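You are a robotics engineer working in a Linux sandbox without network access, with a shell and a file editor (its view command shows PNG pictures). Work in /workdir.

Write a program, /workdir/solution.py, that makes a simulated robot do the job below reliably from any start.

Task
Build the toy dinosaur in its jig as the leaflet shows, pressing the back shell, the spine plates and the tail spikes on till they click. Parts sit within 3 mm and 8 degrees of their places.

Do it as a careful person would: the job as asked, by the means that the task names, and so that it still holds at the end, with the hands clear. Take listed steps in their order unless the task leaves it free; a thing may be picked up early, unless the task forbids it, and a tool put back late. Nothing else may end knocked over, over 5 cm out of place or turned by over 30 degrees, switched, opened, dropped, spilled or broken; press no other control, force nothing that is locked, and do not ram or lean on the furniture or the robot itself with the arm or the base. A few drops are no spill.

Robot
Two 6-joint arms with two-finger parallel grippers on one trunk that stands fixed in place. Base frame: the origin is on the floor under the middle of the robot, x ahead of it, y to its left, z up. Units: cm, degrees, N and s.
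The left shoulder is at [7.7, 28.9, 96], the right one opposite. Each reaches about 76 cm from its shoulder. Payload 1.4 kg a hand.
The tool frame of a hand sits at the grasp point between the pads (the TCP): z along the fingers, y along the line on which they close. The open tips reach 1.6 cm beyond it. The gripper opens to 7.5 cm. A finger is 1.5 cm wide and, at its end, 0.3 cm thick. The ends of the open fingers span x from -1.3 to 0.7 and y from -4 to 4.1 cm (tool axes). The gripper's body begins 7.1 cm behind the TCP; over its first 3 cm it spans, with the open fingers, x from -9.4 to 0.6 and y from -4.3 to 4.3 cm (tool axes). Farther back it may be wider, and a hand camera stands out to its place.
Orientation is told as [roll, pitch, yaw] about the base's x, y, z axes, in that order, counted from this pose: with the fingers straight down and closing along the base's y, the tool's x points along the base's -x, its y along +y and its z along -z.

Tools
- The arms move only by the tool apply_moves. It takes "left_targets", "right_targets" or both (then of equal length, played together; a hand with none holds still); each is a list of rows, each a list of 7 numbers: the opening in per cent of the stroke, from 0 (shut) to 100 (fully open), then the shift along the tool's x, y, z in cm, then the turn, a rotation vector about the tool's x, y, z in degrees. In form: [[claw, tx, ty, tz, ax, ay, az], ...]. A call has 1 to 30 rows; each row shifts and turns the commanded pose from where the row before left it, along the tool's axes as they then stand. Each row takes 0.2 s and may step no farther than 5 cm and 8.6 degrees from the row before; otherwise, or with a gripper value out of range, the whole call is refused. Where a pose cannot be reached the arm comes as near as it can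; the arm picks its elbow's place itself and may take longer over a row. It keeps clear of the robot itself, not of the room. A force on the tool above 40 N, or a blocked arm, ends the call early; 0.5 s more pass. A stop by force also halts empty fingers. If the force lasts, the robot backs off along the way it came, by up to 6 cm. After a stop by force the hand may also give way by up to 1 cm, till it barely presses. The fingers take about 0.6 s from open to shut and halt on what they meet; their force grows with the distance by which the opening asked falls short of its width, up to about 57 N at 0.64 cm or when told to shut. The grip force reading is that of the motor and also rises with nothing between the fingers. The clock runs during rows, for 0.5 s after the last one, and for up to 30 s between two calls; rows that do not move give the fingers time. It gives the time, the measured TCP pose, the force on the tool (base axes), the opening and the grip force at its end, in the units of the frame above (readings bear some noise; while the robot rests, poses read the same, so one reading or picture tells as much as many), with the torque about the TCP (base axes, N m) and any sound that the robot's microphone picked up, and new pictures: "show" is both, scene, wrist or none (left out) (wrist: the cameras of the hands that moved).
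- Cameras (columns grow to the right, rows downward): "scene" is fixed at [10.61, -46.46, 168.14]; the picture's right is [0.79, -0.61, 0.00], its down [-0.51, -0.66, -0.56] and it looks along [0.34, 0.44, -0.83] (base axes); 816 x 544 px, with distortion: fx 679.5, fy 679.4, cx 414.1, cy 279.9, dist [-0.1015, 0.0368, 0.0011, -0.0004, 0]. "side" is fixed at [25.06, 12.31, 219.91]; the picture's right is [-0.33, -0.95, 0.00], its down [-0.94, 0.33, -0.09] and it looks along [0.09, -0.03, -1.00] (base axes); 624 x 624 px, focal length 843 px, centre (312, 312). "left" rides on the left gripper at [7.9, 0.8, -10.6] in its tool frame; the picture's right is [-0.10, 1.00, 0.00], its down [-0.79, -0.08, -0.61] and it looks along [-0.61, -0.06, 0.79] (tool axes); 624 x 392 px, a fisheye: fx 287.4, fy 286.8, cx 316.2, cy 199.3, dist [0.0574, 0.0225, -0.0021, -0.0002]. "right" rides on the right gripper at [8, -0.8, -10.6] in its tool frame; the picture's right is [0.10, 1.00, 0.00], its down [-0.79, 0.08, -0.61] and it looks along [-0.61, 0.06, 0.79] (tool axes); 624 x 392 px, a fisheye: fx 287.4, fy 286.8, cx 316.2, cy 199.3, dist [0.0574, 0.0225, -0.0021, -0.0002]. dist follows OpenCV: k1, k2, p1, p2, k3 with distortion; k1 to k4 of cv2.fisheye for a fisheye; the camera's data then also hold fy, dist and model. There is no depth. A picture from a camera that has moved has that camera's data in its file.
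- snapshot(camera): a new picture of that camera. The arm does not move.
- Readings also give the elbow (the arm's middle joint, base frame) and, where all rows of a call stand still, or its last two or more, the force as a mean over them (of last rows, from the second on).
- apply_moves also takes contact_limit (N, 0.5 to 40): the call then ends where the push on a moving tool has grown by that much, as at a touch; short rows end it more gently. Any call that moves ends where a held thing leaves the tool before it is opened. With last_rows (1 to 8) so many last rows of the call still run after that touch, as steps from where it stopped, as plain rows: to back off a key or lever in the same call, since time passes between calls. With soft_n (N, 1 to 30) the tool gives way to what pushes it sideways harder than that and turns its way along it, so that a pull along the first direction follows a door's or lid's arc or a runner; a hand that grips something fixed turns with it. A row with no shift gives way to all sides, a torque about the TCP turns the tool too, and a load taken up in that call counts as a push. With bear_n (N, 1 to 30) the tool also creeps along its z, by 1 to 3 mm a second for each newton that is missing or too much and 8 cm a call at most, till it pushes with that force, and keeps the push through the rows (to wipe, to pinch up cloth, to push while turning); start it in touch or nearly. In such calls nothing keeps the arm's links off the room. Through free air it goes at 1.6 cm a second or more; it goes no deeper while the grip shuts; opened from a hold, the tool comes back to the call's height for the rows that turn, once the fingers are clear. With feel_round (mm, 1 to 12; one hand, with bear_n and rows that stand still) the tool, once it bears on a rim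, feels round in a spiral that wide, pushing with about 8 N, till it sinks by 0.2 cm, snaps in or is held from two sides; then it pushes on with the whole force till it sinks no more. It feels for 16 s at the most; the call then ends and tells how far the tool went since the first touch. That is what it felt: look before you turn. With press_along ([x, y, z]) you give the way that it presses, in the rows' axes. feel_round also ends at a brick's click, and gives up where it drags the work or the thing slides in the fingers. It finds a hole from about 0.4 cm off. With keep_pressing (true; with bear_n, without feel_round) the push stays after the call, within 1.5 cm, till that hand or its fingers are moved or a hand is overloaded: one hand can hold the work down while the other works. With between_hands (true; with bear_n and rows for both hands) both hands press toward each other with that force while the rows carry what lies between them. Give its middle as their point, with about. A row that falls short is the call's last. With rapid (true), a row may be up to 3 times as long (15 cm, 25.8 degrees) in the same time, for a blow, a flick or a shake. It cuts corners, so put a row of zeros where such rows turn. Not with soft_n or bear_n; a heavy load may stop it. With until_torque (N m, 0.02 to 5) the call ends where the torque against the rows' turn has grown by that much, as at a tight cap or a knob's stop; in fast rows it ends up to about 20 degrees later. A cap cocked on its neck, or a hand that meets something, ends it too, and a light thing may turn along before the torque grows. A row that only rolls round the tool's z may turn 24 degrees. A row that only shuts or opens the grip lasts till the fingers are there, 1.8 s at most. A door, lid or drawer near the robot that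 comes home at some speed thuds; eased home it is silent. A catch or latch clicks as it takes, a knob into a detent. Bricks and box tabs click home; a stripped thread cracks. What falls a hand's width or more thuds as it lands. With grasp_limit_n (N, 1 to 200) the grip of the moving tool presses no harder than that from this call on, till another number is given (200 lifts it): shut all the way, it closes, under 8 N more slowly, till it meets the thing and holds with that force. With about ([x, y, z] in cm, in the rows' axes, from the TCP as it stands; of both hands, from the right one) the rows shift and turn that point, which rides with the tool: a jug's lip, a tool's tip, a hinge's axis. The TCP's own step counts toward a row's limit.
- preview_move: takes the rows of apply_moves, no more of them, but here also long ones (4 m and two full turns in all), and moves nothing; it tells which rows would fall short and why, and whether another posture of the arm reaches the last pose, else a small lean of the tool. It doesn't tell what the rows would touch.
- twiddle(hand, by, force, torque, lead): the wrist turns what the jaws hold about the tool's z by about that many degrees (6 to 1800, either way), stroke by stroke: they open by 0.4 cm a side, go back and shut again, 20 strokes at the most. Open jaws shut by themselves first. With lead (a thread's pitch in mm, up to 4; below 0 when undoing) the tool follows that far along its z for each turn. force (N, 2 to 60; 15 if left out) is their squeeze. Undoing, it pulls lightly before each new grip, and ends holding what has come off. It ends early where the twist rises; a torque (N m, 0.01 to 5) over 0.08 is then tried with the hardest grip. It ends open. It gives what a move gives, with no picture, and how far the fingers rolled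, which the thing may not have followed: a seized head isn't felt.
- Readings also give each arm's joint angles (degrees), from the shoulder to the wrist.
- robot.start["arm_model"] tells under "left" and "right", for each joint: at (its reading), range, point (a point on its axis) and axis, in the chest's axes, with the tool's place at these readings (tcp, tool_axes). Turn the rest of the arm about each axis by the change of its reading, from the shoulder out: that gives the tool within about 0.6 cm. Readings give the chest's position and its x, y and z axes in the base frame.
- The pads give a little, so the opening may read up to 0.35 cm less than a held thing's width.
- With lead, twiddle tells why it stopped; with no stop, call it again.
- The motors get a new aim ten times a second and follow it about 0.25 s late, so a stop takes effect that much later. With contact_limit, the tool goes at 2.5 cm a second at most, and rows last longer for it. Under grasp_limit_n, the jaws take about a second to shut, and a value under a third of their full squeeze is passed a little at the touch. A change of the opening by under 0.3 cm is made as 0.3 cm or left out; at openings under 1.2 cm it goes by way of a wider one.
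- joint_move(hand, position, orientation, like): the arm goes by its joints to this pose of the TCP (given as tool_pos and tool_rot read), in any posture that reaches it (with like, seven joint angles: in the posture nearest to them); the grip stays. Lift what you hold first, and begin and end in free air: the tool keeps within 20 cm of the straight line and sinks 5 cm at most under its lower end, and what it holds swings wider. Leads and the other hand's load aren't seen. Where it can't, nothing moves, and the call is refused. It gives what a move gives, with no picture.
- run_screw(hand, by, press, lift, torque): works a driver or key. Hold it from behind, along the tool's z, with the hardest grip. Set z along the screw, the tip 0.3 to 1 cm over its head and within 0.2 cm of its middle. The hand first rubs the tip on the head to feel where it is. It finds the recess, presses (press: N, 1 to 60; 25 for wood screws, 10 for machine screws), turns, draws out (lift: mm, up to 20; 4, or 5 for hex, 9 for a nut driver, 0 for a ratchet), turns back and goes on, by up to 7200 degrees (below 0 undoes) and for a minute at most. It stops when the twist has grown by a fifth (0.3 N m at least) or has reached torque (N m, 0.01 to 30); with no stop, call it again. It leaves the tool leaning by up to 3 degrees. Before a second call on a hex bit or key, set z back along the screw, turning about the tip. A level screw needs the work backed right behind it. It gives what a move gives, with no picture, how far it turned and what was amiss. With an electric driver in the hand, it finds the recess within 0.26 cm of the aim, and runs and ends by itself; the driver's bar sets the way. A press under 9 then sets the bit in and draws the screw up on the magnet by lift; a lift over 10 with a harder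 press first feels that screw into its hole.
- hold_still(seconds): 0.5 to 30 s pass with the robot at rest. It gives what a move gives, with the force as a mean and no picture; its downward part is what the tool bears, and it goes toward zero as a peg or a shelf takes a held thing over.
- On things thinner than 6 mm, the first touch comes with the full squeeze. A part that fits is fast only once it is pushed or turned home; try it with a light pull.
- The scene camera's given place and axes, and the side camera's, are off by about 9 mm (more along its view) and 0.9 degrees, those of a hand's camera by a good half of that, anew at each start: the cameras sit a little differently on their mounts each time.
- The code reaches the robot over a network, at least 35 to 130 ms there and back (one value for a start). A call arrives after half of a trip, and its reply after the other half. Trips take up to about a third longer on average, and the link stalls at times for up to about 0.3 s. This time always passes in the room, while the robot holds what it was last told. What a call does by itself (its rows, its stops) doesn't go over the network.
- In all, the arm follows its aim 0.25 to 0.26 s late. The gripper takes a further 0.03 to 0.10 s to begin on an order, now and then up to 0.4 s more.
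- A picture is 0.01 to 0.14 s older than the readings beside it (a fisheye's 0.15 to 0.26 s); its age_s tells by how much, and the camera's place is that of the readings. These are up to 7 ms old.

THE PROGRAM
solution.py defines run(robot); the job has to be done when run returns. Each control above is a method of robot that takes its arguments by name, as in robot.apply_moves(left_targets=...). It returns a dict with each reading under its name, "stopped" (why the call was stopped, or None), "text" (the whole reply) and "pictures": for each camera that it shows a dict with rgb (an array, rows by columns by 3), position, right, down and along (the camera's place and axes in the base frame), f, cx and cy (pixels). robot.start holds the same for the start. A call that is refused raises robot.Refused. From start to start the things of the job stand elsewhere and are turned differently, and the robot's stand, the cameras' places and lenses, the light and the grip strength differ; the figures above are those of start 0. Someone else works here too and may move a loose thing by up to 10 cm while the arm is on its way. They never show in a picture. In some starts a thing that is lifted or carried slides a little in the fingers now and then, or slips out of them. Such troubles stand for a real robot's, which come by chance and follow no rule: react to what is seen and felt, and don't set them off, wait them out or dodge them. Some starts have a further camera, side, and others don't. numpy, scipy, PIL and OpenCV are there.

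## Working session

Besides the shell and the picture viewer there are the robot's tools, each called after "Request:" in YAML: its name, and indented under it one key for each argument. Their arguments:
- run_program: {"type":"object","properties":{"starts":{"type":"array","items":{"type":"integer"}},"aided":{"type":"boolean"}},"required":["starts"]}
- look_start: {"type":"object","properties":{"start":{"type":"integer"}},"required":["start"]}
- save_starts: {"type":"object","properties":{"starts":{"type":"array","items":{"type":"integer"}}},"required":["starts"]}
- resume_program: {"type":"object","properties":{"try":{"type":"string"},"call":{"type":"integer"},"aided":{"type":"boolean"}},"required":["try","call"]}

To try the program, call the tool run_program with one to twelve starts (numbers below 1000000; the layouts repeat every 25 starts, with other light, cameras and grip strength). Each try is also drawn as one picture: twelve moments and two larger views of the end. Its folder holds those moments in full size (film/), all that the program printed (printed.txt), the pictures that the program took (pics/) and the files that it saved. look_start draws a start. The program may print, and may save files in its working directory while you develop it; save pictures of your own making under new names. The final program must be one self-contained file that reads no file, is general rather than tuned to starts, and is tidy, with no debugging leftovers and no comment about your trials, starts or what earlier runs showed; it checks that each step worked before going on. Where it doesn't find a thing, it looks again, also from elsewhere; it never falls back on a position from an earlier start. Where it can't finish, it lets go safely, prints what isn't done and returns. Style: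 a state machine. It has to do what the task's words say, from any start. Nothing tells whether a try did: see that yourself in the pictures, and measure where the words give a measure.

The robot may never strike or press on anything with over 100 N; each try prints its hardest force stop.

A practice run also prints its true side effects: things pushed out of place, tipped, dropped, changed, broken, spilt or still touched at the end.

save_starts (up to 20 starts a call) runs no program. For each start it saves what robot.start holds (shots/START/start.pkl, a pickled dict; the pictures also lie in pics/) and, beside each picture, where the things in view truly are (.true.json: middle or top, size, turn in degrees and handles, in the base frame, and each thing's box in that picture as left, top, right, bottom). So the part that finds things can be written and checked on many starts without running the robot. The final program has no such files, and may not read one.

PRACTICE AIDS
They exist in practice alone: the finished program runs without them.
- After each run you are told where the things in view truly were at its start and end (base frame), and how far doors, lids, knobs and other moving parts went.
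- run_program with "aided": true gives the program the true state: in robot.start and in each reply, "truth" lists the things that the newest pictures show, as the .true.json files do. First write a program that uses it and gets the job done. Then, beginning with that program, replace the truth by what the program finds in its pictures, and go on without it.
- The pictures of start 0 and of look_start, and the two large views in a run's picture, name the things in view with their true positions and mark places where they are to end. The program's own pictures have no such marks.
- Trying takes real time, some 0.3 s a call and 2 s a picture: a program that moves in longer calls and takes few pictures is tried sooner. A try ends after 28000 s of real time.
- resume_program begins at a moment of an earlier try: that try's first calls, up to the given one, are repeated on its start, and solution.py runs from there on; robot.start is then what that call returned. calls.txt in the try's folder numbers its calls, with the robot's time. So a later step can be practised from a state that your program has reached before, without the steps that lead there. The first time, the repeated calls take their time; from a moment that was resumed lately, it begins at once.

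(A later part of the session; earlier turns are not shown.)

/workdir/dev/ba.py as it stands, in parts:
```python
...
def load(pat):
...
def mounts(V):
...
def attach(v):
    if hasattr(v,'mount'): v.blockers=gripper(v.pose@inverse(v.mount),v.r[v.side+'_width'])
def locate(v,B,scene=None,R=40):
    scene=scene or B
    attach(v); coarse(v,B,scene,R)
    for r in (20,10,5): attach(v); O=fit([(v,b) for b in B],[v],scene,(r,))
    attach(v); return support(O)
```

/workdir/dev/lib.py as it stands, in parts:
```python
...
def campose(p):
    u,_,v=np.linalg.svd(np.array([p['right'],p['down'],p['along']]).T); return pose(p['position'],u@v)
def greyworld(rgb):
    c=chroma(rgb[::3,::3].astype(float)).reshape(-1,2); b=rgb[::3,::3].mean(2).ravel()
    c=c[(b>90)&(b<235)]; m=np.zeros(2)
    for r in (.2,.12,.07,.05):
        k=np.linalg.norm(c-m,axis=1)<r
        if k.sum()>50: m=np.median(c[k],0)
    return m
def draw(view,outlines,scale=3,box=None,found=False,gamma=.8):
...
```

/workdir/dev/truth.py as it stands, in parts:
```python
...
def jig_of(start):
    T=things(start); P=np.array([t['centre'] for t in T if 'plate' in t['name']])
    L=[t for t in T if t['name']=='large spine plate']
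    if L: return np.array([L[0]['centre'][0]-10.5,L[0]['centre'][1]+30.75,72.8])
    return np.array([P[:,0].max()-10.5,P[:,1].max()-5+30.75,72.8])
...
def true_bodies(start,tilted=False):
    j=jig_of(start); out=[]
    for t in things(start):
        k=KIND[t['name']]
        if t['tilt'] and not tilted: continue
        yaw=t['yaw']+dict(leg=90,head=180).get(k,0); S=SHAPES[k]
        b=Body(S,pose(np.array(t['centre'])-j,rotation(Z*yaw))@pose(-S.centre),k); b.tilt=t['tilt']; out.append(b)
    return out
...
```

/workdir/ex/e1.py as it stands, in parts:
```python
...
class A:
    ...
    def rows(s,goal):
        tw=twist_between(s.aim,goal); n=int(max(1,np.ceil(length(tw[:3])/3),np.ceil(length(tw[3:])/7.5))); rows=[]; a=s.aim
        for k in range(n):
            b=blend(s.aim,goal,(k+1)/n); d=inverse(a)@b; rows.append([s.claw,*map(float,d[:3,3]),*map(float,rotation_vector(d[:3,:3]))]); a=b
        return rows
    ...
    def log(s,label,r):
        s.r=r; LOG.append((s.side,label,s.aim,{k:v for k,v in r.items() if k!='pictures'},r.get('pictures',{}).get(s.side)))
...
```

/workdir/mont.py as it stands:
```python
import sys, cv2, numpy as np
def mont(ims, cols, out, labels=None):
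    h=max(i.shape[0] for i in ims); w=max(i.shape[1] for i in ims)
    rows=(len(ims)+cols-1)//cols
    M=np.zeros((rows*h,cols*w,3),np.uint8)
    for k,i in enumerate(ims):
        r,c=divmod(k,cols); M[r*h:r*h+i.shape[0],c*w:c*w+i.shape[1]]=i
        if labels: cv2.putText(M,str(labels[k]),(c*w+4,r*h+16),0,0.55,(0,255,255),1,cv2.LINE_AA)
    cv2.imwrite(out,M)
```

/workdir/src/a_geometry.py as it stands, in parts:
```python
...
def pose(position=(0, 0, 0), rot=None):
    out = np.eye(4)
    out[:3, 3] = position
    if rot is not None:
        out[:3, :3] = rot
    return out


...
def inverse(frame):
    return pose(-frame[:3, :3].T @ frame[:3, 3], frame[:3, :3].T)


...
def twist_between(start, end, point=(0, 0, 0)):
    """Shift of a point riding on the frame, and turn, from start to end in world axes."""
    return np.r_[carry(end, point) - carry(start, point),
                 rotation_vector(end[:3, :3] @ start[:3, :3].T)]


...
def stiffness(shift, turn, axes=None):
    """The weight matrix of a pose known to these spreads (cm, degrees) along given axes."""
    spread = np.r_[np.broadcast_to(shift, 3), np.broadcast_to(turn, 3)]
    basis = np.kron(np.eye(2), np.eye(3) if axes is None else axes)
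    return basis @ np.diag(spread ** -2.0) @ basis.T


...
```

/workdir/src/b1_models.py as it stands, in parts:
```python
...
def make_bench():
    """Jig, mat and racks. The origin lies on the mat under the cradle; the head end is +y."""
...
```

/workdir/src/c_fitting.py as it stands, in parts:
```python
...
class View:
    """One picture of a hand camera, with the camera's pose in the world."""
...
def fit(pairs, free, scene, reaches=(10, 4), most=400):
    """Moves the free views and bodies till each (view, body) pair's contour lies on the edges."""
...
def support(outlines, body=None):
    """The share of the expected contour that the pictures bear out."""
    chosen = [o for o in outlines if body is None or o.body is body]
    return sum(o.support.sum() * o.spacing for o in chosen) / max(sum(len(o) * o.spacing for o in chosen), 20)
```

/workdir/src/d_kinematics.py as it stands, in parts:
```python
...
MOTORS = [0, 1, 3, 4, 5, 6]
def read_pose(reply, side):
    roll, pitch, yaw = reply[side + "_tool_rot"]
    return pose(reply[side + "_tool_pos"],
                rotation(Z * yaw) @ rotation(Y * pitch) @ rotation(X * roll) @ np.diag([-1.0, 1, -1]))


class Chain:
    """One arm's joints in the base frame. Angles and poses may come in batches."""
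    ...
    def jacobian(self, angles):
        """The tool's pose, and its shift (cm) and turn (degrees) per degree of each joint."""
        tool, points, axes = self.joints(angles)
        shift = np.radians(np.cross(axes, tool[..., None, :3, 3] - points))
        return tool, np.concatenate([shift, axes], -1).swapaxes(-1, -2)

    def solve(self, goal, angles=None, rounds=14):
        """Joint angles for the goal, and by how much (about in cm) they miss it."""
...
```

```bash
cd /workdir && cat dev/lib.py dev/ba.py dev/truth.py
```

```text
import sys,glob,pickle,os,json,time
sys.path.insert(0,'/workdir')
os.environ.setdefault('OMP_NUM_THREADS','1'); os.environ.setdefault('OPENBLAS_NUM_THREADS','1')
for _f in sorted(glob.glob('/workdir/src/*.py')): exec(compile(open(_f).read(),_f,'exec'))
from mont import mont
np.set_printoptions(precision=3,suppress=True,linewidth=170)
def campose(p):
    u,_,v=np.linalg.svd(np.array([p['right'],p['down'],p['along']]).T); return pose(p['position'],u@v)
def greyworld(rgb):
    c=chroma(rgb[::3,::3].astype(float)).reshape(-1,2); b=rgb[::3,::3].mean(2).ravel()
    c=c[(b>90)&(b<235)]; m=np.zeros(2)
    for r in (.2,.12,.07,.05):
        k=np.linalg.norm(c-m,axis=1)<r
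        if k.sum()>50: m=np.median(c[k],0)
    return m
def draw(view,outlines,scale=3,box=None,found=False,gamma=.8):
    if box is None:
        P=np.vstack([view.project(carry(o.body.pose,o.points)) for o in outlines]); box=np.r_[P.min(0)-8,P.max(0)+8]
    x0,y0,x1,y1=np.clip(box,0,[624,392,624,392]).astype(int)
    im=(255*(view.image[y0:y1,x0:x1,::-1]/255)**gamma).astype(np.uint8)
    if scale>20: scale=scale/max(im.shape[:2])
    im=cv2.resize(im,None,fx=scale,fy=scale,interpolation=cv2.INTER_CUBIC)
    for o in outlines:
        for p,s in zip(view.project(carry(o.body.pose,o.points)),o.support):
            q=((p-[x0,y0]+.5)*scale-.5)*16
            cv2.circle(im,(int(q[0]),int(q[1])),14,(255,255,0) if s>.3 else (0,0,255),-1,cv2.LINE_AA,4)
    return im
from lib import *
def bundle(groups,P,build,keys,rounds,prior=None,verbose=True,most=500):
    """groups: list of dict(views, bodies{name:Body}, free(list of bodies)); build(P)->{name:Shape}"""
    P0=dict(P) if prior is None else prior
    for reach,spread in rounds:
        S=build(P); dV={}
        for k in keys:
            Q=dict(P);Q[k]+=1e-3; S2=build(Q,True)
            dV[k]={n:(S2[n]-S[n].vertices)*1e3 for n in S2 if np.abs(S2[n]-S[n].vertices).max()>0}
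        free=[];outl=[]
        for g in groups:
            for b in g['bodies']:
                if b.name in S: b.shape=S[b.name]
            free+=[v for v in g['views'] if not hasattr(v,'rig') and not hasattr(v,'fixed')]+g['free']
            for v in g['views']:
                attach(v)
                for b in g['bodies']:
                    if getattr(b,'hide',0): continue
                    o=Outline(v,b,g['bodies'],most)
                    if len(o): o.search(reach); outl.append(o)
        nk=len(keys); slots={id(f):nk+6*i for i,f in enumerate(free)}; n=nk+6*len(free)
        for o in outl:
            e=o.body.shape.edges[o.edge]; o.dk=[i for i,k in enumerate(keys) if o.body.name in dV[k]]
            o.dP=np.array([dV[keys[i]][o.body.name][e[:,0]]*(1-o.share[:,None])+dV[keys[i]][o.body.name][e[:,1]]*o.share[:,None] for i in o.dk]).reshape(-1,len(o),3)
        for sp in np.geomspace(max(spread,reach*.5),spread,4):
            H=np.eye(n)*1e-6;r=np.zeros(n);rs=[]
            for o in outl:
                w,g,m,wt=o.equations(sp); cols=list(o.dk); bl=[np.einsum('knj,nj->nk',o.dP,g@o.body.pose[:3,:3])]
                for it,sg in ((o.body,1),(getattr(o.view,'rig',o.view),-1)):
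                    if id(it) in slots:
                        cols+=range(slots[id(it)],slots[id(it)]+6); bl+=[sg*g,sg*np.radians(np.cross(w-carry(it.pose,it.pivot),g))]
                J=np.hstack(bl); H[np.ix_(cols,cols)]+=J.T@(J*wt[:,None]); r[cols]+=J.T@(m*wt); rs.append(m[o.support>.2])
            for i,k in enumerate(keys): H[i,i]+=1/.25**2; r[i]+=(P0[k]-P[k])/.25**2
            for f in free:
                s=slots[id(f)]; H[s:s+6,s:s+6]+=f.prior[1]; r[s:s+6]+=f.prior[1]@twist_between(f.pose,f.prior[0],f.pivot)
            d=np.linalg.solve(H,r)
            for i,k in enumerate(keys): P[k]+=d[i]
            for o in outl: o.points=o.points+np.einsum('k,knj->nj',d[o.dk],o.dP)
            for f in free: s=slots[id(f)]; f.pose=twisted(f.pose,d[s:s+6],carry(f.pose,f.pivot))
            for o in outl:
                if hasattr(o.view,'rig'): o.view.pose=o.view.rig.pose
        if verbose: print('reach',reach,'rms %.3f'%np.sqrt(np.mean(np.concatenate(rs)**2)),'support %.3f'%support(outl),flush=True)
    sd=np.sqrt(np.diag(np.linalg.inv(H)))[:nk]
    if verbose: print(', '.join('%s %.3f%s'%(k,P[k],'' if s<.02 else '(%.2f)'%s) for k,s in zip(keys,sd)))
    return outl
def mk(d,vonly):
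    if vonly: return {n:np.vstack([np.asarray(p,float) for p,_ in a[0]]+[np.asarray(l,float) for l,_ in (a[1] if len(a)>1 else [])]) for n,a in d.items()}
    return {n:Shape(*a) for n,a in d.items()}
def coarse(view,bodies,scene,R=40):
    O=[o for o in (Outline(view,b,scene,150) for b in bodies) if len(o)]
    for o in O: o.search(R)
    N=np.vstack([o.normals for o in O]);F=np.vstack([o.found for o in O]);S=np.vstack([o.scores*o.spacing for o in O])
    g=np.array(list(itertools.product(np.arange(-R,R+1,2.),repeat=2)))
    sc=(S*np.exp(-.5*((F-(g@N.T)[...,None])/4)**2)).max(2).sum(1); du=g[sc.argmax()]
    c=np.vstack([o.pixels for o in O]).mean(0); a,b=view.rays(c+du),view.rays(c)
    view.pose=twisted(view.pose,np.r_[0,0,0,np.degrees(np.cross(a,b))],view.eye)
def load(pat):
    out=[]
    for f in sorted(glob.glob('/workdir/runs/'+pat)):
        p,r=pickle.load(open(f,'rb')); v=View(p,campose(p)); v.balance=greyworld(p['rgb']); v.p=p; v.name=f.split('/')[-1][:-4]; v.r=r; v.read=v.pose.copy()
        v.side=min(('left','right'),key=lambda s:abs(length(v.eye-r[s+'_tool_pos'])-13.3))
        v.prior=(v.pose.copy(),stiffness(1.5,4)); out.append(v)
    for s in ('left','right'):
        b=[v.balance for v in out if v.side==s]
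        for v in out:
            if v.side==s: v.image=View(v.p,v.pose,np.median(b,0)).image
    return out

def toolpose(r,side):
    a=r[side+'_tool_rot']; return pose(r[side+'_tool_pos'],rotation(Z*a[2])@rotation(Y*a[1])@rotation(X*a[0])@np.diag([-1.,1,-1]))

def mounts(V):
    for side in ('left','right'):
        W=[v for v in V if v.side==side]
        if not W: continue
        M=[]
        for v in W[::max(1,len(W)//5)]:
            keep=v.pose,v.prior; v.pose=inverse(toolpose(v.r,side))@v.read; v.prior=(v.pose.copy(),stiffness(.4,.4)); v.blockers=[]
            G=gripper(np.eye(4),v.r[side+'_width']); fit([(v,b) for b in G[:2]],[v],G,(20,10,4)); M.append(v.pose); v.pose,v.prior=keep
        m=twisted(M[0],np.median([twist_between(M[0],k) for k in M],0),M[0][:3,3])
        for v in W: v.mount=m; attach(v)
def attach(v):
    if hasattr(v,'mount'): v.blockers=gripper(v.pose@inverse(v.mount),v.r[v.side+'_width'])
def locate(v,B,scene=None,R=40):
    scene=scene or B
    attach(v); coarse(v,B,scene,R)
    for r in (20,10,5): attach(v); O=fit([(v,b) for b in B],[v],scene,(r,))
    attach(v); return support(O)
from ba import *
def things(start):
    seen={}
    for f in glob.glob(f'/workdir/shots/{start}/pics/*.true.json'):
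        d=json.load(open(f))
        for t in (d if isinstance(d,list) else d.get('things',d)): seen[(t['name'],tuple(t['centre']))]=t
    return list(seen.values())
KIND={'back shell':'back','belly shell':'belly','dinosaur leg':'leg','dinosaur head':'head','dinosaur tail':'tail','small spine plate':'small plate','medium spine plate':'medium plate','large spine plate':'large plate'}
def jig_of(start):
    T=things(start); P=np.array([t['centre'] for t in T if 'plate' in t['name']])
    L=[t for t in T if t['name']=='large spine plate']
    if L: return np.array([L[0]['centre'][0]-10.5,L[0]['centre'][1]+30.75,72.8])
    return np.array([P[:,0].max()-10.5,P[:,1].max()-5+30.75,72.8])
if __name__=='__main__':
    for s in range(25):
        T=things(s); j=jig_of(s)
        print(s,j[:2],len(T),' '.join('%s(%.0f,%.0f%s)'%(KIND[t['name']][:2],t['centre'][0]-j[0],t['centre'][1]-j[1],' t%d'%t['tilt'] if t['tilt'] else '') for t in sorted(T,key=lambda t:t['name']) if 'plate' not in t['name']))
PL=[('small plate',0,5),('large plate',0,0),('medium plate',0,-5),('small plate',0,-10),('medium plate',-5.5,5),('small plate',-5.5,0),('small plate',-5.5,-5),('medium plate',-5.5,-10)]
def true_bodies(start,tilted=False):
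    j=jig_of(start); out=[]
    for t in things(start):
        k=KIND[t['name']]
        if t['tilt'] and not tilted: continue
        yaw=t['yaw']+dict(leg=90,head=180).get(k,0); S=SHAPES[k]
        b=Body(S,pose(np.array(t['centre'])-j,rotation(Z*yaw))@pose(-S.centre),k); b.tilt=t['tilt']; out.append(b)
    return out
def start_views(start):
    d=pickle.load(open(f'/workdir/shots/{start}/start.pkl','rb')); V=[]
    for side in ('left','right'):
        p=d['pictures'][side]; v=View(p,pose(-jig_of(start))@campose(p),greyworld(p['rgb'])); v.r=d; v.side=side; v.read=campose(p); v.prior=(v.pose.copy(),stiffness(1.5,4)); v.name=f'{start}{side[0]}'; V.append(v)
    mounts(V); return V
def render(v,bodies,stride=2):
    g=np.stack(np.meshgrid(np.arange(0,624,stride),np.arange(0,392,stride)),-1).astype(float)
    d,p,w=first_hit(bodies+v.blockers,v.eye,v.rays(g.reshape(-1,2)))
    p=p.reshape(g.shape[:2]); p[~v.contains(g)]=-2
    return d.reshape(g.shape[:2]),p,w.reshape(g.shape[:2])
```

```bash
cd /workdir/dev && cat > an1.py <<'E'
from lib import *
LOG,st=pickle.load(open('/workdir/runs/008_start11/log.pkl','rb'))
for side in ('left','right'):
    K=Chain(st,side)
    print(side)
    for s,l,aim,r,p in LOG:
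        if s!=side: continue
        T=read_pose(r,side); qr=np.array(r[side+'_joint angles'])[MOTORS]
        q=K.solve(T,qr)[0]; qc=K.solve(aim,qr)[0]
        _,J=K.jacobian(q)
        Jsi=J.copy(); Jsi[:3]=J[:3]*0.01/np.radians(1)
        W=np.r_[r[side+'_wrist_force'],r[side+'_ft_torque']]
        if side=='left' and l in('stair','still','jump') or side=='right' and l not in ('stair',): print(l[:5].ljust(5),'%.1f'%r['time'],np.round(qc-q,2),np.round(Jsi.T@W,2),np.round(W[:3],1))
E
python3 an1.py
```

```text
left
jump  1.2 [-0.23  0.81  0.67 -0.25 -0.3  -0.64] [-0.03 -0.71 -0.4   0.17  0.05  0.04] [-0.2  0.1  2.5]
stair 2.4 [-0.04  0.52  0.12  0.21 -0.1  -0.1 ] [-0.05 -0.53 -0.23  0.12  0.03  0.03] [-0.4  0.3  1.7]
stair 3.7 [0.06 0.5  0.06 0.44 0.16 0.19] [ 0.05 -0.01  0.34  0.31  0.02  0.04] [-1.2  0.4  0.4]
stair 4.9 [-0.03  0.61  0.08  0.7   0.02  0.07] [ 0.06 -0.48 -0.33 -0.04 -0.02 -0.01] [-0.1 -0.1  1.3]
stair 6.2 [0.18 0.66 0.2  0.65 0.35 0.27] [-0.35 -0.46 -0.44 -0.12  0.15 -0.09] [0.9 0.8 1.2]
stair 7.4 [0.3  0.44 0.39 0.1  0.48 0.33] [-0.35  0.24  0.89  0.62  0.17  0.01] [-1.9  2.1  0. ]
stair 8.6 [0.27 0.49 0.48 0.42 0.44 0.56] [-0.17 -0.05  0.25  0.24  0.09 -0.03] [-0.7  1.   0.4]
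stair 9.8 [0.11 0.56 0.36 0.59 0.15 0.28] [-0.13 -0.78 -0.71 -0.16  0.08 -0.06] [0.8 0.1 2.1]
stair 11.0 [0.18 0.39 0.26 0.19 0.25 0.27] [-0.33  0.    0.65  0.56  0.14 -0.01] [-1.6  2.   0.7]
stair 12.2 [0.22 0.43 0.39 0.43 0.29 0.17] [-0.14 -0.49 -0.33 -0.02  0.09 -0.11] [0.3 0.6 1.4]
stair 13.5 [0.15 0.39 0.27 0.27 0.4  0.29] [-0.15 -0.25  0.09  0.19  0.03 -0.06] [-0.6  1.   0.9]
stair 14.7 [-0.    0.23  0.11 -0.01  0.1  -0.01] [-0.19 -0.13 -0.09 -0.    0.07 -0.03] [0.3 0.5 0.4]
stair 15.9 [-0.1   0.05  0.01 -0.33 -0.2  -0.26] [-0.18  0.2   0.61  0.43  0.09  0.04] [-1.3  1.2  0. ]
stair 17.1 [ 0.   -0.05 -0.17 -0.42 -0.1  -0.11] [ 0.08  0.08  0.37  0.32 -0.05  0.07] [-1.1  0.2  0.3]
stair 18.4 [-0.16 -0.23 -0.27 -0.44 -0.33 -0.25] [ 0.1  -0.1  -0.31 -0.19 -0.07  0.05] [ 0.6 -0.8  0.1]
stair 19.6 [-0.21 -0.34 -0.35 -0.49 -0.27 -0.25] [-0.12  0.5   0.9   0.53  0.03  0.09] [-1.7  1.1 -0.7]
stair 20.8 [-0.15 -0.48 -0.31 -0.63 -0.2  -0.16] [-0.15  0.31  0.32  0.15  0.08  0.09] [-0.2  0.3 -0.6]
stair 22.0 [-0.18 -0.57 -0.42 -0.41 -0.37 -0.47] [ 0.28  0.3  -0.17 -0.33 -0.14  0.07] [ 0.7 -1.5 -1.3]
stair 23.2 [-0.21 -0.52 -0.58 -0.49 -0.38 -0.48] [ 0.11  0.46  0.29  0.   -0.06  0.04] [-0.1 -0.4 -1.3]
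stair 24.5 [-0.29 -0.56 -0.66 -0.57 -0.39 -0.44] [ 0.32  0.81  0.55  0.02 -0.2   0.11] [-0.5 -1.  -2.3]
stair 25.7 [-0.33 -0.66 -0.42 -0.78 -0.42 -0.37] [ 0.45  1.33  1.96  0.95 -0.25  0.18] [-4.1  0.5 -2.7]
stair 27.0 [-0.21 -0.77 -0.21 -0.86 -0.39 -0.35] [ 0.46  0.57  0.53  0.16 -0.24  0.13] [-1.1 -1.1 -1.4]
stair 28.2 [-0.3  -0.81 -0.3  -0.88 -0.48 -0.43] [-0.15  0.73  0.36 -0.09  0.06  0.03] [ 0.6  0.  -2.2]
stair 29.4 [-0.2  -0.92 -0.01 -0.79 -0.27 -0.37] [ 0.16  0.39 -0.04 -0.23 -0.09  0.07] [ 0.8 -1.1 -1.3]
stair 30.7 [-0.16 -0.84 -0.2  -0.69 -0.2  -0.24] [ 0.18  0.79  0.67  0.17 -0.12  0.14] [-0.7 -0.5 -2. ]
stair 31.9 [-0.13 -0.88 -0.12 -0.52 -0.27 -0.35] [ 0.11  0.36 -0.08 -0.24 -0.07  0.01] [ 1.  -0.9 -1.2]
stair 33.1 [ 0.05 -0.78 -0.33 -0.57 -0.15 -0.19] [-0.06  0.63  0.05 -0.3  -0.    0.05] [ 1.3 -0.7 -2.1]
stair 34.3 [ 0.09 -0.87 -0.23 -0.75 -0.18 -0.16] [ 0.28  1.12  1.13  0.39 -0.11  0.09] [-1.5 -0.2 -2.7]
stair 35.5 [-0.   -0.84 -0.31 -0.64 -0.39 -0.11] [-0.01  0.61  0.6   0.22  0.01  0.09] [-0.6  0.1 -1.4]
stair 36.8 [-0.11 -0.93 -0.05 -0.87 -0.39 -0.24] [ 0.13  0.87  0.8   0.25 -0.05  0.1 ] [-0.8 -0.2 -2.1]
stair 38.0 [-0.09 -1.07 -0.12 -0.9  -0.33 -0.24] [-0.04  0.74  0.6   0.16  0.03  0.08] [-0.2  0.  -1.8]
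stair 39.3 [ 0.01 -0.94  0.05 -0.46 -0.04  0.09] [ 0.01  0.05 -0.45 -0.38 -0.   -0.06] [ 1.7 -0.8 -0.4]
stair 40.5 [ 0.02 -0.81  0.25 -0.19  0.25  0.35] [-0.39 -0.16 -0.74 -0.55  0.16 -0.1 ] [ 2.6 -0.1 -0.1]
stair 41.8 [ 0.13 -0.3  -0.34  0.28  0.33  0.44] [-0.04 -0.38 -1.34 -0.92 -0.   -0.13] [ 3.7 -1.6  0.2]
stair 43.0 [ 0.19 -0.24 -0.17  0.38  0.3   0.32] [-0.47 -0.21 -0.24 -0.12  0.22 -0.11] [0.9 1.1 0.4]
stair 44.2 [ 0.29 -0.09 -0.04  0.65  0.49  0.38] [-0.16 -0.69 -1.38 -0.84  0.05 -0.17] [ 3.2 -0.9  1. ]
stair 45.4 [0.06 0.04 0.02 0.62 0.16 0.37] [ 0.01 -0.12 -0.08 -0.04  0.01 -0.09] [0.  0.2 0.2]
stair 46.7 [ 0.14  0.22 -0.17  0.91  0.39  0.35] [ 0.05 -0.78 -1.1  -0.54 -0.03 -0.1 ] [ 1.8 -0.9  1.6]
stair 47.9 [0.13 0.29 0.09 0.8  0.35 0.35] [-0.02 -0.44 -0.74 -0.43  0.01 -0.11] [ 1.5 -0.5  0.7]
stair 49.1 [-0.07  0.5  -0.22  0.96  0.17  0.18] [ 0.05 -0.23 -0.45 -0.29 -0.05 -0.05] [ 0.9 -0.5  0.3]
stair 50.3 [ 0.05  0.6  -0.17  0.59  0.45  0.15] [-0.18 -0.24  0.07  0.2   0.11 -0.06] [-0.5  1.   0.9]
stair 51.7 [ 0.11  0.63 -0.09  0.77  0.49  0.2 ] [-0.2  -0.25 -0.08  0.05  0.09 -0.08] [0.  0.8 0.7]
stair 52.9 [-0.01  0.69  0.04  0.64  0.13  0.08] [-0.11 -0.16  0.09  0.16  0.05 -0.03] [-0.5  0.7  0.6]
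stair 54.1 [0.11 0.48 0.23 0.68 0.41 0.31] [-0.06 -0.27  0.06  0.23  0.01 -0.  ] [-0.7  0.6  1.1]
stair 55.4 [0.15 0.27 0.28 0.38 0.35 0.29] [-0.12 -0.6  -0.69 -0.27  0.1  -0.1 ] [1.1 0.  1.4]
still 58.0 [0.11 0.22 0.32 0.3  0.29 0.25] [-0.12 -0.15 -0.16 -0.07  0.04 -0.01] [0.3 0.2 0.3]
still 60.6 [0.1  0.23 0.28 0.33 0.29 0.25] [ 0.22 -0.37 -0.28 -0.04 -0.12 -0.01] [-0.2 -0.5  1. ]
still 63.2 [0.11 0.25 0.23 0.36 0.29 0.25] [-0.31 -0.39 -0.24  0.03  0.18 -0.02] [0.3 0.8 1.2]
jump  77.7 [-0.16  0.62 -0.94  0.35 -0.13  0.44] [ 0.32  0.44  1.65  1.14  0.01 -0.18] [-4.9  2.6 -2.4]
right
jump  78.8 [ 0.3   0.57  0.34 -0.04 -0.23 -0.5 ] [ 0.32 -0.98 -1.49 -0.75 -0.08 -0.02] [2.4 2.1 1.8]
still 135.1 [0.25 0.69 0.27 0.15 0.37 0.29] [-0.15 -0.58 -0.52 -0.15  0.07 -0.06] [ 0.6 -0.2  1.4]
still 137.7 [0.23 0.63 0.35 0.04 0.32 0.28] [-0.35 -0.57 -0.37 -0.07  0.12 -0.05] [ 0.3 -0.9  1.4]
still 140.4 [0.22 0.64 0.28 0.1  0.32 0.26] [-0.24 -0.58 -0.22  0.09  0.06 -0.02] [-0.3 -0.9  1.7]
rand  141.2 [ 0.24 -0.11  0.27  0.32 -0.22  0.06] [-0.08 -0.46 -1.06 -0.64  0.07 -0.12] [2.6 1.  0.4]
rand  142.1 [-0.29  0.82 -0.66  0.67 -0.16 -0.15] [ 0.31  0.87  2.45  1.57 -0.15  0.21] [-6.5 -2.3 -0.2]
rand  142.9 [-0.2   0.51  0.47  0.05  0.16 -0.24] [ 0.42 -0.38 -0.32 -0.07 -0.19  0.07] [-0.3  1.2  1. ]
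rand  143.7 [ 0.08  0.54 -0.38 -0.02  0.35 -0.24] [-0.24  0.18  1.41  1.06  0.04  0.15] [-4.  -2.5  1.1]
rand  144.6 [-0.28  0.14 -0.29  0.73 -0.07  0.32] [-0.05  0.13  0.24  0.13  0.08 -0.06] [-0.4 -0.5 -0.2]
rand  145.4 [-0.14  0.75 -1.07  0.61 -0.04 -0.06] [ 0.19  0.39  0.8   0.41 -0.05  0.06] [-2.1 -0.4 -0.6]
rand  146.3 [-0.18  0.42 -0.91 -0.23 -0.03 -0.31] [ 0.18  0.2   0.94  0.73 -0.09  0.11] [-2.8 -0.7  0.6]
rand  147.1 [ 0.21 -0.5  -1.03  0.03 -0.48  0.03] [-0.14  0.55 -0.35 -0.65  0.12 -0.08] [ 2.4  0.8 -2.6]
rand  147.9 [-0.29 -0.53 -0.64 -0.02 -0.4  -0.46] [-0.28  1.31  1.48  0.53  0.17  0.05] [-1.8 -1.5 -3.1]
rand  148.7 [-0.38 -0.57  0.16 -0.47 -0.64 -0.5 ] [ 0.04  0.1  -1.11 -1.01  0.06 -0.01] [ 3.8  2.2 -1.5]
rand  149.7 [-0.24 -0.11 -0.05 -0.9  -0.58 -0.24] [-0.13  0.33 -0.16 -0.29  0.11 -0.08] [ 1.5  0.3 -1.2]
rand  150.5 [-0.37  0.3  -0.66 -0.44  0.02  0.19] [ 0.2   0.25 -0.2  -0.26 -0.1   0.03] [ 1.1  1.1 -0.9]
rand  151.3 [ 0.2   0.35  0.82 -0.61  0.34 -0.24] [-0.36 -0.11  0.39  0.37  0.15  0.05] [-1.3 -1.4  0.7]
rand  152.1 [ 0.25  0.27  0.63 -0.78  0.28  0.25] [ 0.06 -0.42 -1.04 -0.66 -0.02 -0.15] [2.6 1.1 0.4]
rand  152.9 [ 0.19  1.06  0.14 -0.37 -0.33  0.21] [-0.11 -0.66 -0.54 -0.09  0.09 -0.04] [ 0.5 -0.1  1.8]
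rand  153.7 [ 0.14  0.3   0.01 -0.14 -0.46 -0.2 ] [-0.24 -0.73 -0.81 -0.29  0.13 -0.05] [1.3 0.  1.7]
over  155.2 [  0.34  12.48 -24.38   8.82   0.84   0.93] [ 0.28  2.05  2.59  2.35 -0.16  0.02] [-9.3 -5.7 -2.1]
over  156.6 [ 0.23  4.48 -9.54  5.57  0.86  0.83] [-0.35 -0.76 -1.63 -1.65  0.08 -0.08] [ 6.1  3.2 -1. ]
touch 157.6 [ 0.24  9.02 -6.08 -2.94  0.91  0.84] [-0.4   1.11  1.25  0.88  0.12 -0.02] [-2.8 -2.9 -0.9]
after 158.8 [ 0.15  9.04 -6.09 -2.9   0.51  0.85] [-0.04  0.81  1.02  0.79 -0.05  0.01] [-2.8 -2.  -0.4]
after 160.0 [ 0.15  9.02 -6.04 -2.93  0.51  0.85] [-0.04  1.01  0.94  0.54  0.01 -0.01] [-2.  -1.5 -1.2]
after 161.2 [ 0.15  8.99 -5.96 -2.98  0.51  0.85] [ 0.18  0.86  0.96  0.68 -0.11  0.01] [-2.7 -1.4 -0.7]
press 162.5 [ 0.16  9.24 -5.71 -3.29  0.53  0.86] [-0.41  1.08  1.53  1.31  0.11 -0.02] [-3.9 -3.7 -0.1]
press 163.7 [ 0.16  9.57 -5.78 -2.74  0.52  0.86] [ 0.2  -1.14 -1.19 -0.78 -0.08 -0.01] [2.7 2.3 1.1]
press 164.9 [ 0.2   9.89 -6.02 -2.92  0.51  0.8 ] [-0.39 -0.08  0.47  0.7   0.12 -0.01] [-1.7 -2.1  1.3]
press 166.2 [ 0.21 10.26 -6.18 -3.03  0.52  0.81] [ 0.23  0.66  1.52  1.58 -0.12  0.06] [-5.5 -3.1  1.2]
press 167.4 [ 0.2  10.25 -6.24 -2.85  0.53  0.8 ] [-0.32  0.58  1.79  2.    0.07  0.01] [-6.1 -4.9  2.1]
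press 168.7 [ 0.22 10.09 -6.05 -2.99  0.52  0.82] [-0.12  0.1   0.93  1.2  -0.    0.02] [-3.6 -2.7  1.8]
ease  169.9 [ 0.22  9.82 -6.11 -2.66  0.52  0.81] [-0.4  -0.02  0.2   0.28  0.1  -0.01] [-0.5 -1.3  0.5]
ease  171.1 [ 0.16  9.52 -5.96 -2.61  0.51  0.86] [-0.01 -0.04 -0.19 -0.23 -0.08 -0.06] [ 0.8  0.4 -0.3]
ease  172.3 [ 0.17  9.12 -5.8  -2.57  0.49  0.87] [-0.09 -0.35 -0.33 -0.19  0.   -0.01] [0.8 0.3 0.4]
ease  173.5 [ 0.27  8.84 -5.12 -3.17  0.46  0.87] [-0.23  0.83  0.85  0.56  0.    0.01] [-1.9 -1.8 -0.8]
ease  174.8 [ 0.2   8.65 -4.94 -3.16  0.46  0.8 ] [ 0.43  1.11  1.03  0.61 -0.17  0.01] [-2.8 -0.9 -1.3]
ease  176.0 [ 0.24  8.49 -4.52 -3.32  0.47  0.84] [-0.27  1.28  1.55  1.17  0.05  0.01] [-4.1 -3.4 -0.8]
ease  177.2 [ 0.29  8.05 -4.25 -3.45  0.54  0.89] [-0.06  0.54  0.3   0.01  0.    0.02] [-0.3 -0.3 -1.1]
ease  178.4 [ 0.28  7.99 -3.83 -3.82  0.54  0.88] [-0.02  0.98  1.17  0.87 -0.04  0.01] [-3.3 -2.3 -0.7]
ease  179.7 [ 0.26  7.91 -3.6  -3.97  0.54  0.86] [-0.01  0.64  1.03  0.95 -0.01 -0.  ] [-3.3 -2.3  0.1]
bear  182.9 [ 0.17  4.75 -5.61  2.72  0.51  0.77] [ 0.21 -1.71  0.53  1.87 -0.09  0.03] [-5.9 -3.5  6.8]
after 184.1 [ 0.17  4.75 -5.61  2.71  0.5   0.77] [ 0.03 -1.68  0.41  1.69 -0.07  0.05] [-5.2 -3.4  6.4]
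up    185.3 [ 0.19  3.01 -6.25  4.9   0.48  0.79] [-0.16 -0.52  0.05  0.43  0.02  0.02] [-1.1 -1.1  1.8]
up    187.3 [  0.38  17.92 -24.64  16.5    0.5    0.98] [ 0.03  2.32  2.81  2.41 -0.03  0.05] [-12.3  -8.2  -4. ]
jump  188.9 [-0.21 -1.17  0.75 -0.48 -0.03  0.49] [ 0.11 -0.29 -1.76 -1.24 -0.17  0.08] [5.  3.1 2.3]
```

```bash
cd /workdir/dev && cat > an2.py <<'E'
from truth import *
LOG,st=pickle.load(open('/workdir/runs/008_start11/log.pkl','rb'))
j=jig_of(11); B=make_bench(); S=B+true_bodies(11)
K=Chain(st,'left'); prev=None; ims=[]
for s,l,aim,r,p in LOG:
    if s!='left' or p is None: continue
    v=View(p,pose(-j)@campose(p),greyworld(p['rgb'])); v.r=r; v.side=s; v.read=campose(p); 
    if prev is None:
        v.prior=(v.pose.copy(),stiffness(1.5,4)); mounts([v]); M=v.mount; sup=locate(v,B,S); 
    else:
        v.mount=M; v.pose=prev[0]@inverse(prev[1])@v.read; v.prior=(v.pose.copy(),stiffness(1.5,4)); attach(v)
    O=fit([(v,b) for b in B],[v],S,(6,3,3)); sup=support(O)
    if prev is None: ims.append(draw(v,O,1.5,(0,0,624,392)))
    prev=(v.pose,v.read)
    T=read_pose(r,s); qr=np.array(r[s+'_joint angles'])[MOTORS]; q=K.solve(T,qr)[0]; qc=K.solve(aim,qr)[0]
    Tt=pose(j)@v.pose@inverse(M); qt=K.solve(Tt,qr)[0]
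    print('%.2f'%sup,np.round(qc-q,2),np.round(qt-q,2),np.round(twist_between(T,Tt),2),np.sqrt(np.diag(v.covariance))[:3].round(3))
cv2.imwrite('../v/a.png',ims[0])
E
python3 an2.py
```

```text
0.87 [-0.04  0.52  0.12  0.21 -0.1  -0.1 ] [ 0.12  0.06 -0.24  0.56  0.69 -0.15] [-0.03  0.17  0.07  0.8  -0.   -0.16] [0.009 0.009 0.017]
0.86 [0.18 0.66 0.2  0.65 0.35 0.27] [-0.1   0.1  -0.26  0.52  0.61 -0.17] [0.05 0.26 0.06 0.72 0.01 0.01] [0.01  0.008 0.016]
0.86 [0.11 0.56 0.36 0.59 0.15 0.28] [-0.17  0.18 -0.37  0.59  0.6  -0.22] [0.09 0.28 0.07 0.73 0.05 0.01] [0.009 0.008 0.016]
0.84 [0.15 0.39 0.27 0.27 0.4  0.29] [-0.17  0.15 -0.34  0.51  0.64 -0.2 ] [ 0.11  0.28  0.08  0.71 -0.05  0.  ] [0.009 0.008 0.015]
0.85 [ 0.   -0.05 -0.17 -0.42 -0.1  -0.11] [ 0.13  0.18 -0.33  0.57  0.69 -0.12] [ 0.    0.15  0.06  0.81  0.03 -0.21] [0.009 0.008 0.015]
0.86 [-0.15 -0.48 -0.31 -0.63 -0.2  -0.16] [ 0.15  0.2  -0.34  0.61  0.76 -0.11] [-0.01  0.16  0.05  0.9   0.04 -0.2 ] [0.009 0.008 0.015]
0.86 [-0.29 -0.56 -0.66 -0.57 -0.39 -0.44] [ 0.12  0.24 -0.37  0.64  0.76 -0.16] [-0.    0.18  0.03  0.92  0.08 -0.2 ] [0.009 0.008 0.015]
0.88 [-0.3  -0.81 -0.3  -0.88 -0.48 -0.43] [ 0.13  0.14 -0.27  0.6   0.72 -0.15] [-0.04  0.18  0.04  0.87  0.07 -0.18] [0.009 0.008 0.016]
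0.88 [-0.13 -0.88 -0.12 -0.52 -0.27 -0.35] [ 0.11  0.05 -0.1   0.51  0.74 -0.15] [-0.07  0.21  0.02  0.87  0.04 -0.13] [0.009 0.01  0.017]
0.89 [-0.   -0.84 -0.31 -0.64 -0.39 -0.11] [ 0.17  0.14 -0.21  0.58  0.79 -0.09] [-0.07  0.18 -0.    0.93  0.09 -0.11] [0.009 0.011 0.017]
0.89 [ 0.01 -0.94  0.05 -0.46 -0.04  0.09] [ 0.08  0.08 -0.16  0.55  0.73 -0.14] [-0.06  0.22  0.01  0.86  0.07 -0.06] [0.009 0.01  0.017]
0.89 [ 0.19 -0.24 -0.17  0.38  0.3   0.32] [-0.15  0.09 -0.24  0.57  0.63 -0.27] [0.04 0.31 0.04 0.77 0.05 0.02] [0.009 0.011 0.017]
0.89 [ 0.14  0.22 -0.17  0.91  0.39  0.35] [-0.2   0.1  -0.27  0.61  0.62 -0.24] [0.05 0.34 0.05 0.77 0.07 0.08] [0.009 0.011 0.018]
0.88 [ 0.05  0.6  -0.17  0.59  0.45  0.15] [-0.22  0.02 -0.15  0.48  0.56 -0.33] [ 0.05  0.34  0.06  0.68 -0.   -0.01] [0.009 0.009 0.017]
0.88 [0.11 0.48 0.23 0.68 0.41 0.31] [-0.14  0.06 -0.22  0.48  0.64 -0.25] [ 0.06  0.29  0.06  0.73 -0.04 -0.01] [0.011 0.008 0.016]/workdir/dev/lib.py:20: RuntimeWarning: invalid value encountered in power
  im=(255*(view.image[y0:y1,x0:x1,::-1]/255)**gamma).astype(np.uint8)
/workdir/dev/lib.py:20: RuntimeWarning: invalid value encountered in cast
  im=(255*(view.image[y0:y1,x0:x1,::-1]/255)**gamma).astype(np.uint8)
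```

```bash
cd /workdir/dev && cat > an3.py <<'E'
from lib import *
LOG,st=pickle.load(open('/workdir/runs/008_start11/log.pkl','rb'))
for side in ('left','right'):
    K=Chain(st,side); D=[];Ws=[];Js=[]
    for s,l,aim,r,p in LOG:
        if s!=side or l not in('stair','rand','still'): continue
        T=read_pose(r,side); qr=np.array(r[side+'_joint angles'])[MOTORS]
        q=K.solve(T,qr)[0]; qc=K.solve(aim,qr)[0]
        _,J=K.jacobian(q); Jsi=J.copy(); Jsi[:3]=J[:3]*0.01/np.radians(1)
        D.append(qc-q); Ws.append(np.r_[r[side+'_wrist_force'],r[side+'_ft_torque']]); Js.append(Jsi)
    D=np.array(D);Ws=np.array(Ws);Js=np.array(Js)
    A=np.c_[D,np.ones(len(D))]; c=np.linalg.lstsq(A,Ws,rcond=None)[0]
    print(side,'sd',Ws.std(0),'res',(Ws-A@c).std(0)); print(c.T)
    print('J^T c'); print(Js.mean(0).T@c.T)
    print('Jinv T');print(np.linalg.inv(Js.mean(0).T))
E
python3 an3.py
```

```text
left sd [1.715 1.047 1.357 0.039 0.037 0.048] res [1.371 0.913 0.602 0.019 0.024 0.027]
[[ 1.1   -1.991  1.079  1.898  0.515 -0.063 -0.128]
 [ 1.611  1.15  -0.249 -1.121  0.08   0.146  0.175]
 [-0.522  1.15   1.191  0.296  0.778  0.259  0.019]
 [ 0.002 -0.004 -0.009 -0.039 -0.069  0.048  0.   ]
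 [-0.013 -0.006 -0.011 -0.053  0.059 -0.016  0.005]
 [ 0.034  0.009  0.001 -0.026 -0.04  -0.091  0.006]]
J^T c
[[-0.722 -0.061 -0.093  0.084 -0.067  0.055 -0.042]
 [ 0.145 -0.179 -0.514 -0.37  -0.281 -0.066  0.017]
 [ 0.042  0.498 -0.652 -0.876 -0.303 -0.009  0.066]
 [-0.061  0.553 -0.273 -0.602 -0.082  0.04   0.052]
 [ 0.331  0.03   0.058 -0.028 -0.033  0.055  0.015]
 [-0.045  0.059 -0.036 -0.078 -0.047 -0.098  0.008]]
Jinv T
[[-1.289  3.127 -4.496  1.458 -0.194 -1.281]
 [-2.397 -1.629  2.332 -0.537 -0.361 -2.381]
 [ 0.001 -1.398 -2.261  3.659  0.     0.001]
 [ 0.411  0.417 -0.553  0.59   0.934  0.275]
 [-0.221  0.753 -1.103  1.242 -0.502 -0.148]
 [-0.032  0.025 -0.033 -0.059  0.146  0.962]]
right sd [1.948 1.005 1.362 0.045 0.038 0.047] res [1.483 0.803 0.548 0.023 0.03  0.027]
[[ 0.356 -1.99   1.908  0.465 -1.833  4.242  0.168]
 [-0.922 -0.96   0.523 -0.04  -0.797  1.915 -0.004]
 [ 0.49   1.581  1.095  0.265 -0.052 -0.31  -0.107]
 [-0.004  0.009 -0.015  0.023  0.087 -0.008 -0.002]
 [-0.034  0.002  0.018 -0.055 -0.02   0.043 -0.009]
 [ 0.018  0.004  0.02   0.01  -0.039  0.122 -0.005]]
J^T c
[[-0.373  0.014 -0.131 -0.086  0.002  0.053 -0.037]
 [-0.204 -0.332 -0.626 -0.208  0.205 -0.402  0.015]
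 [-0.127  0.377 -0.952 -0.271  0.669 -1.534 -0.033]
 [-0.026  0.48  -0.484 -0.165  0.429 -1.073 -0.04 ]
 [ 0.174 -0.022  0.055  0.039 -0.071 -0.019  0.02 ]
 [-0.064  0.039 -0.067 -0.036  0.089 -0.196 -0.003]]
Jinv T
[[-1.117  3.078 -4.735  1.808 -0.33  -1.079]
 [ 2.333  1.394 -2.107  0.397  0.69   2.256]
 [-0.001 -1.714 -1.819  3.533 -0.    -0.001]
 [-0.401 -0.315  0.569 -0.669 -0.982 -0.118]
 [-0.192  0.693 -1.182  1.399 -0.47  -0.057]
 [-0.028  0.049 -0.088  0.179 -0.304 -0.994]]
```

```bash
cd /workdir/dev && cat m_static.py | head -30; ls ../runs/006_start7/*.pkl ../runs/006_start11/*.pkl ../runs/007_start11/*.pkl ../runs/004_start20/*.pkl ../runs/005_start20/*.pkl | sed 's/.*runs\///' | awk -F/ '{split($2,a,"_"); k=$1" "a[2]; c[k]++} END{for(k in c) print k,c[k]}' | sort; python3 -c "
import pickle
d=pickle.load(open('/workdir/shots/0/start.pkl','rb'))
for s in ('left','right'): print(d['arm_model'][s])
print([k for k in d])
"
```

```text
from ba import *
P=pickle.load(open('static1.pkl','rb'))[0]
P={k:v*1.015 for k,v in P.items()}
P.update(px=10.5,py=-30,pt=.25)
for n,w,h in (('S',.95,1.9),('M',1.05,2.5),('L',1.1,3.0)): P.update({n+'b':.7,n+'w':w,n+'h':.4*h,n+'t':.15,n+'H':h})
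SL=[('S',0,5),('L',0,0),('M',0,-5),('S',0,-10),('M',-5.5,5),('S',-5.5,0),('S',-5.5,-5),('M',-5.5,-10)]
def build(P,vonly=False):
    p=type('p',(),P)
    jig=[(box(-p.cx,p.cx,-p.cy,p.cy,p.bz,p.cz),WHITE),(box(p.bx0,p.bx1,p.by0,p.by1,0,p.bz),BLUE),
      (box(-p.hx,p.hx,p.hy0,p.hy1,p.bz,p.hz),WHITE),(box(-p.tx,p.tx,p.ty0,p.ty1,p.bz,p.tz),WHITE)]
    for s in (1,-1):
        jig+=[(box(s*p.hx,s*(p.hx-p.hw),p.hy0,p.hy1,p.hz,p.hz+p.hr),WHITE),(box(s*p.tx,s*(p.tx-p.tw),p.ty0,p.ty1,p.tz,p.tz+p.tr),WHITE)]
    jig+=[(box(p.l1x0,p.l1x1,p.l1y0,p.l1y1,p.bz,p.bz+.01),WHITE),(box(p.l2x0,p.l2x1,p.l2y0,p.l2y1,p.bz,p.bz+.01),WHITE)]
    jr=[(rectangle(-p.cx,p.cx,-p.cy,p.cy,p.cz),Z)]
    for x,y0,y1,z in ((p.hx-p.hw,p.hy0,p.hy1,p.hz),(p.tx-p.tw,p.ty0,p.ty1,p.tz)):
        r=rectangle(-x,x,y0,y1,z); jr+=[(r[:2],Z),(r[2:4],Z)]
    mat=[(box(p.mx0,p.mx1,p.my0,p.my1,-.8,0),MAT),(box(p.l3x0,p.l3x1,p.l3y0,p.l3y1,0,.01),WHITE)]
    racks=[(box(p.rx0,p.rx1,p.ry0,p.ry1,0,p.rz),WHITE),(box(p.sx0,p.sx1,p.sy0,p.sy1,0,p.sz),WHITE)]
    holes=[(circle((p.shx,p.shy+k*p.shp,p.sz),p.shr),Z) for k in (-1.5,-.5,.5,1.5)]+[(rectangle(p.rx0,p.rx1,p.ry0,p.ry1,p.rz),Z),(rectangle(p.sx0,p.sx1,p.sy0,p.sy1,p.sz),Z)]
    pl=[]
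    for n,dx,dy in SL:
        pts=[(p.px+dx+sx*p.pt,p.py+dy+sy*y,p.rz+z) for sx in (1,-1) for sy in (1,-1) for y,z in ((P[n+'b'],0),(P[n+'w'],P[n+'h']),(P[n+'t'],P[n+'H']))]
        pl.append((np.array(pts),dict(S=YELLOW,M=ORANGE,L=RED)[n]))
    return mk(dict(jig=(jig,jr),mat=(mat,),racks=(racks,holes),plates=(pl,)),vonly)
if __name__=='__main__':
    V=load('007_start11/x*wide.pkl')
    V2=load('006_start11/x*jig*.pkl')+load('006_start11/x*rack.pkl')+load('007_start11/x*spikeA.pkl')[::2]
    for v in V2: v.balance=[w.balance for w in V if w.side==v.side][0]
    mounts(V+V2)
    S=build(P); B=[Body(S[n],pose((36,9,72.8)),n) for n in S]
004_start20 back.pkl 8
004_start20 belly.pkl 8
004_start20 head.pkl 10
004_start20 leaf.pkl 12
004_start20 leg.pkl 8
004_start20 tail.pkl 8
006_start11 back.pkl 12
006_start11 jig.pkl 11
006_start11 jigh.pkl 11
006_start11 jigt.pkl 10
006_start11 rack.pkl 13
006_start7 belly.pkl 11
006_start7 head.pkl 13
006_start7 leg.pkl 14
006_start7 tail.pkl 10
007_start11 grip.pkl 5
007_start11 ownleft.pkl 7
007_start11 ownright.pkl 7
007_start11 spikeA.pkl 15
007_start11 wide.pkl 20
{'at': [32.81, 18.59, 0.0, 89.24, 71.98, 89.47, 32.59], 'range': [[-148.0, 173.0], [-88.0, 118.0], [0.0, 0.0], [2.0, 175.0], [-88.0, 88.0], [2.0, 178.0], [-118.0, 118.0]], 'point': [[6.0, 30.0, -4.09], [7.68, 28.91, 0.0], [7.68, 28.91, 0.0], [14.75, 24.35, 25.02], [35.9, 10.72, 23.23], [39.24, 8.57, 15.85], [35.91, 10.68, 12.3]], 'axis': [[0.0, 0.0, -1.0], [0.5419, 0.8405, 0.0], [0.0, 0.0, 0.0], [0.5419, 0.8405, 0.0], [0.5419, 0.8405, 0.0], [0.8405, -0.5419, 0.0034], [0.0022, 0.0097, 1.0]], 'slides': [False, False, False, False, False, False, False], 'tcp': [31.48, 10.57, -0.79], 'tool_axes': [[-1.0, 0.0039, 0.0022], [0.0039, 0.9999, -0.0097], [-0.0022, -0.0097, -1.0]]}
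{'at': [-34.2, 5.35, 0.0, 105.94, 68.58, 90.68, -34.04], 'range': [[-148.0, 173.0], [-88.0, 118.0], [0.0, 0.0], [2.0, 175.0], [-88.0, 88.0], [2.0, 178.0], [-118.0, 118.0]], 'point': [[6.0, -30.0, -4.09], [7.66, -31.12, 0.0], [7.66, -31.12, 0.0], [9.69, -32.5, 26.29], [30.37, -46.56, 22.98], [33.65, -48.79, 15.59], [30.37, -46.61, 12.05]], 'axis': [[0.0, 0.0, 1.0], [0.562, 0.8271, 0.0], [0.0, 0.0, 0.0], [0.562, 0.8271, 0.0], [0.562, 0.8271, 0.0], [-0.8271, 0.562, -0.0023], [-0.0047, -0.0111, -0.9999]], 'slides': [False, False, False, False, False, False, False], 'tcp': [25.91, -46.74, -1.03], 'tool_axes': [[-1.0, 0.0028, 0.0047], [0.0027, 0.9999, -0.0111], [-0.0047, -0.0111, -0.9999]]}
['stopped', 'text', 'time', 'left_tool_pos', 'left_tool_rot', 'left_wrist_force', 'left_ft_torque', 'left_width', 'left_grasp_force', 'left_joint angles', 'left_elbow', 'right_tool_pos', 'right_tool_rot', 'right_wrist_force', 'right_ft_torque', 'right_width', 'right_grasp_force', 'right_joint angles', 'right_elbow', 'chest position', 'chest axes', 'pictures', 'arm_model']ls: cannot access '../runs/005_start20/*.pkl': No such file or directory
```

```bash
cd /workdir/dev && cat > cal1.py <<'E'
from truth import *
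B=make_bench(); out={}
for start,pats in ((11,['006_start11/x*.pkl','007_start11/x*.pkl']),(7,['006_start7/x*.pkl']),(20,['004_start20/x*.pkl'])):
    V=sum([load(p) for p in pats],[]); j=jig_of(start); mounts([v for v in V]) 
    S=B+true_bodies(start); rows=[]
    for v in V:
        v.pose=pose(-j)@v.read; v.prior=(v.pose.copy(),stiffness(1.5,4))
        try: s=locate(v,B,S,50); O=fit([(v,b) for b in B],[v],S,(4,)); n=sum(len(o)*o.spacing for o in O)
        except Exception as e: s=0;n=0
        if s>.55 and n>500:
            rows.append((v.side,v.name,v.r,pose(j)@v.pose,v.covariance,v.mount,v.read))
    print(start,len(V),len(rows)); out[start]=rows
pickle.dump(out,open('cal1.pkl','wb'))
E
time python3 cal1.py 2>&1 | tail
```

```text
11 111 95
7 48 37
20 54 40
real	0m43.134s
user	0m39.623s
sys	0m1.375s
```

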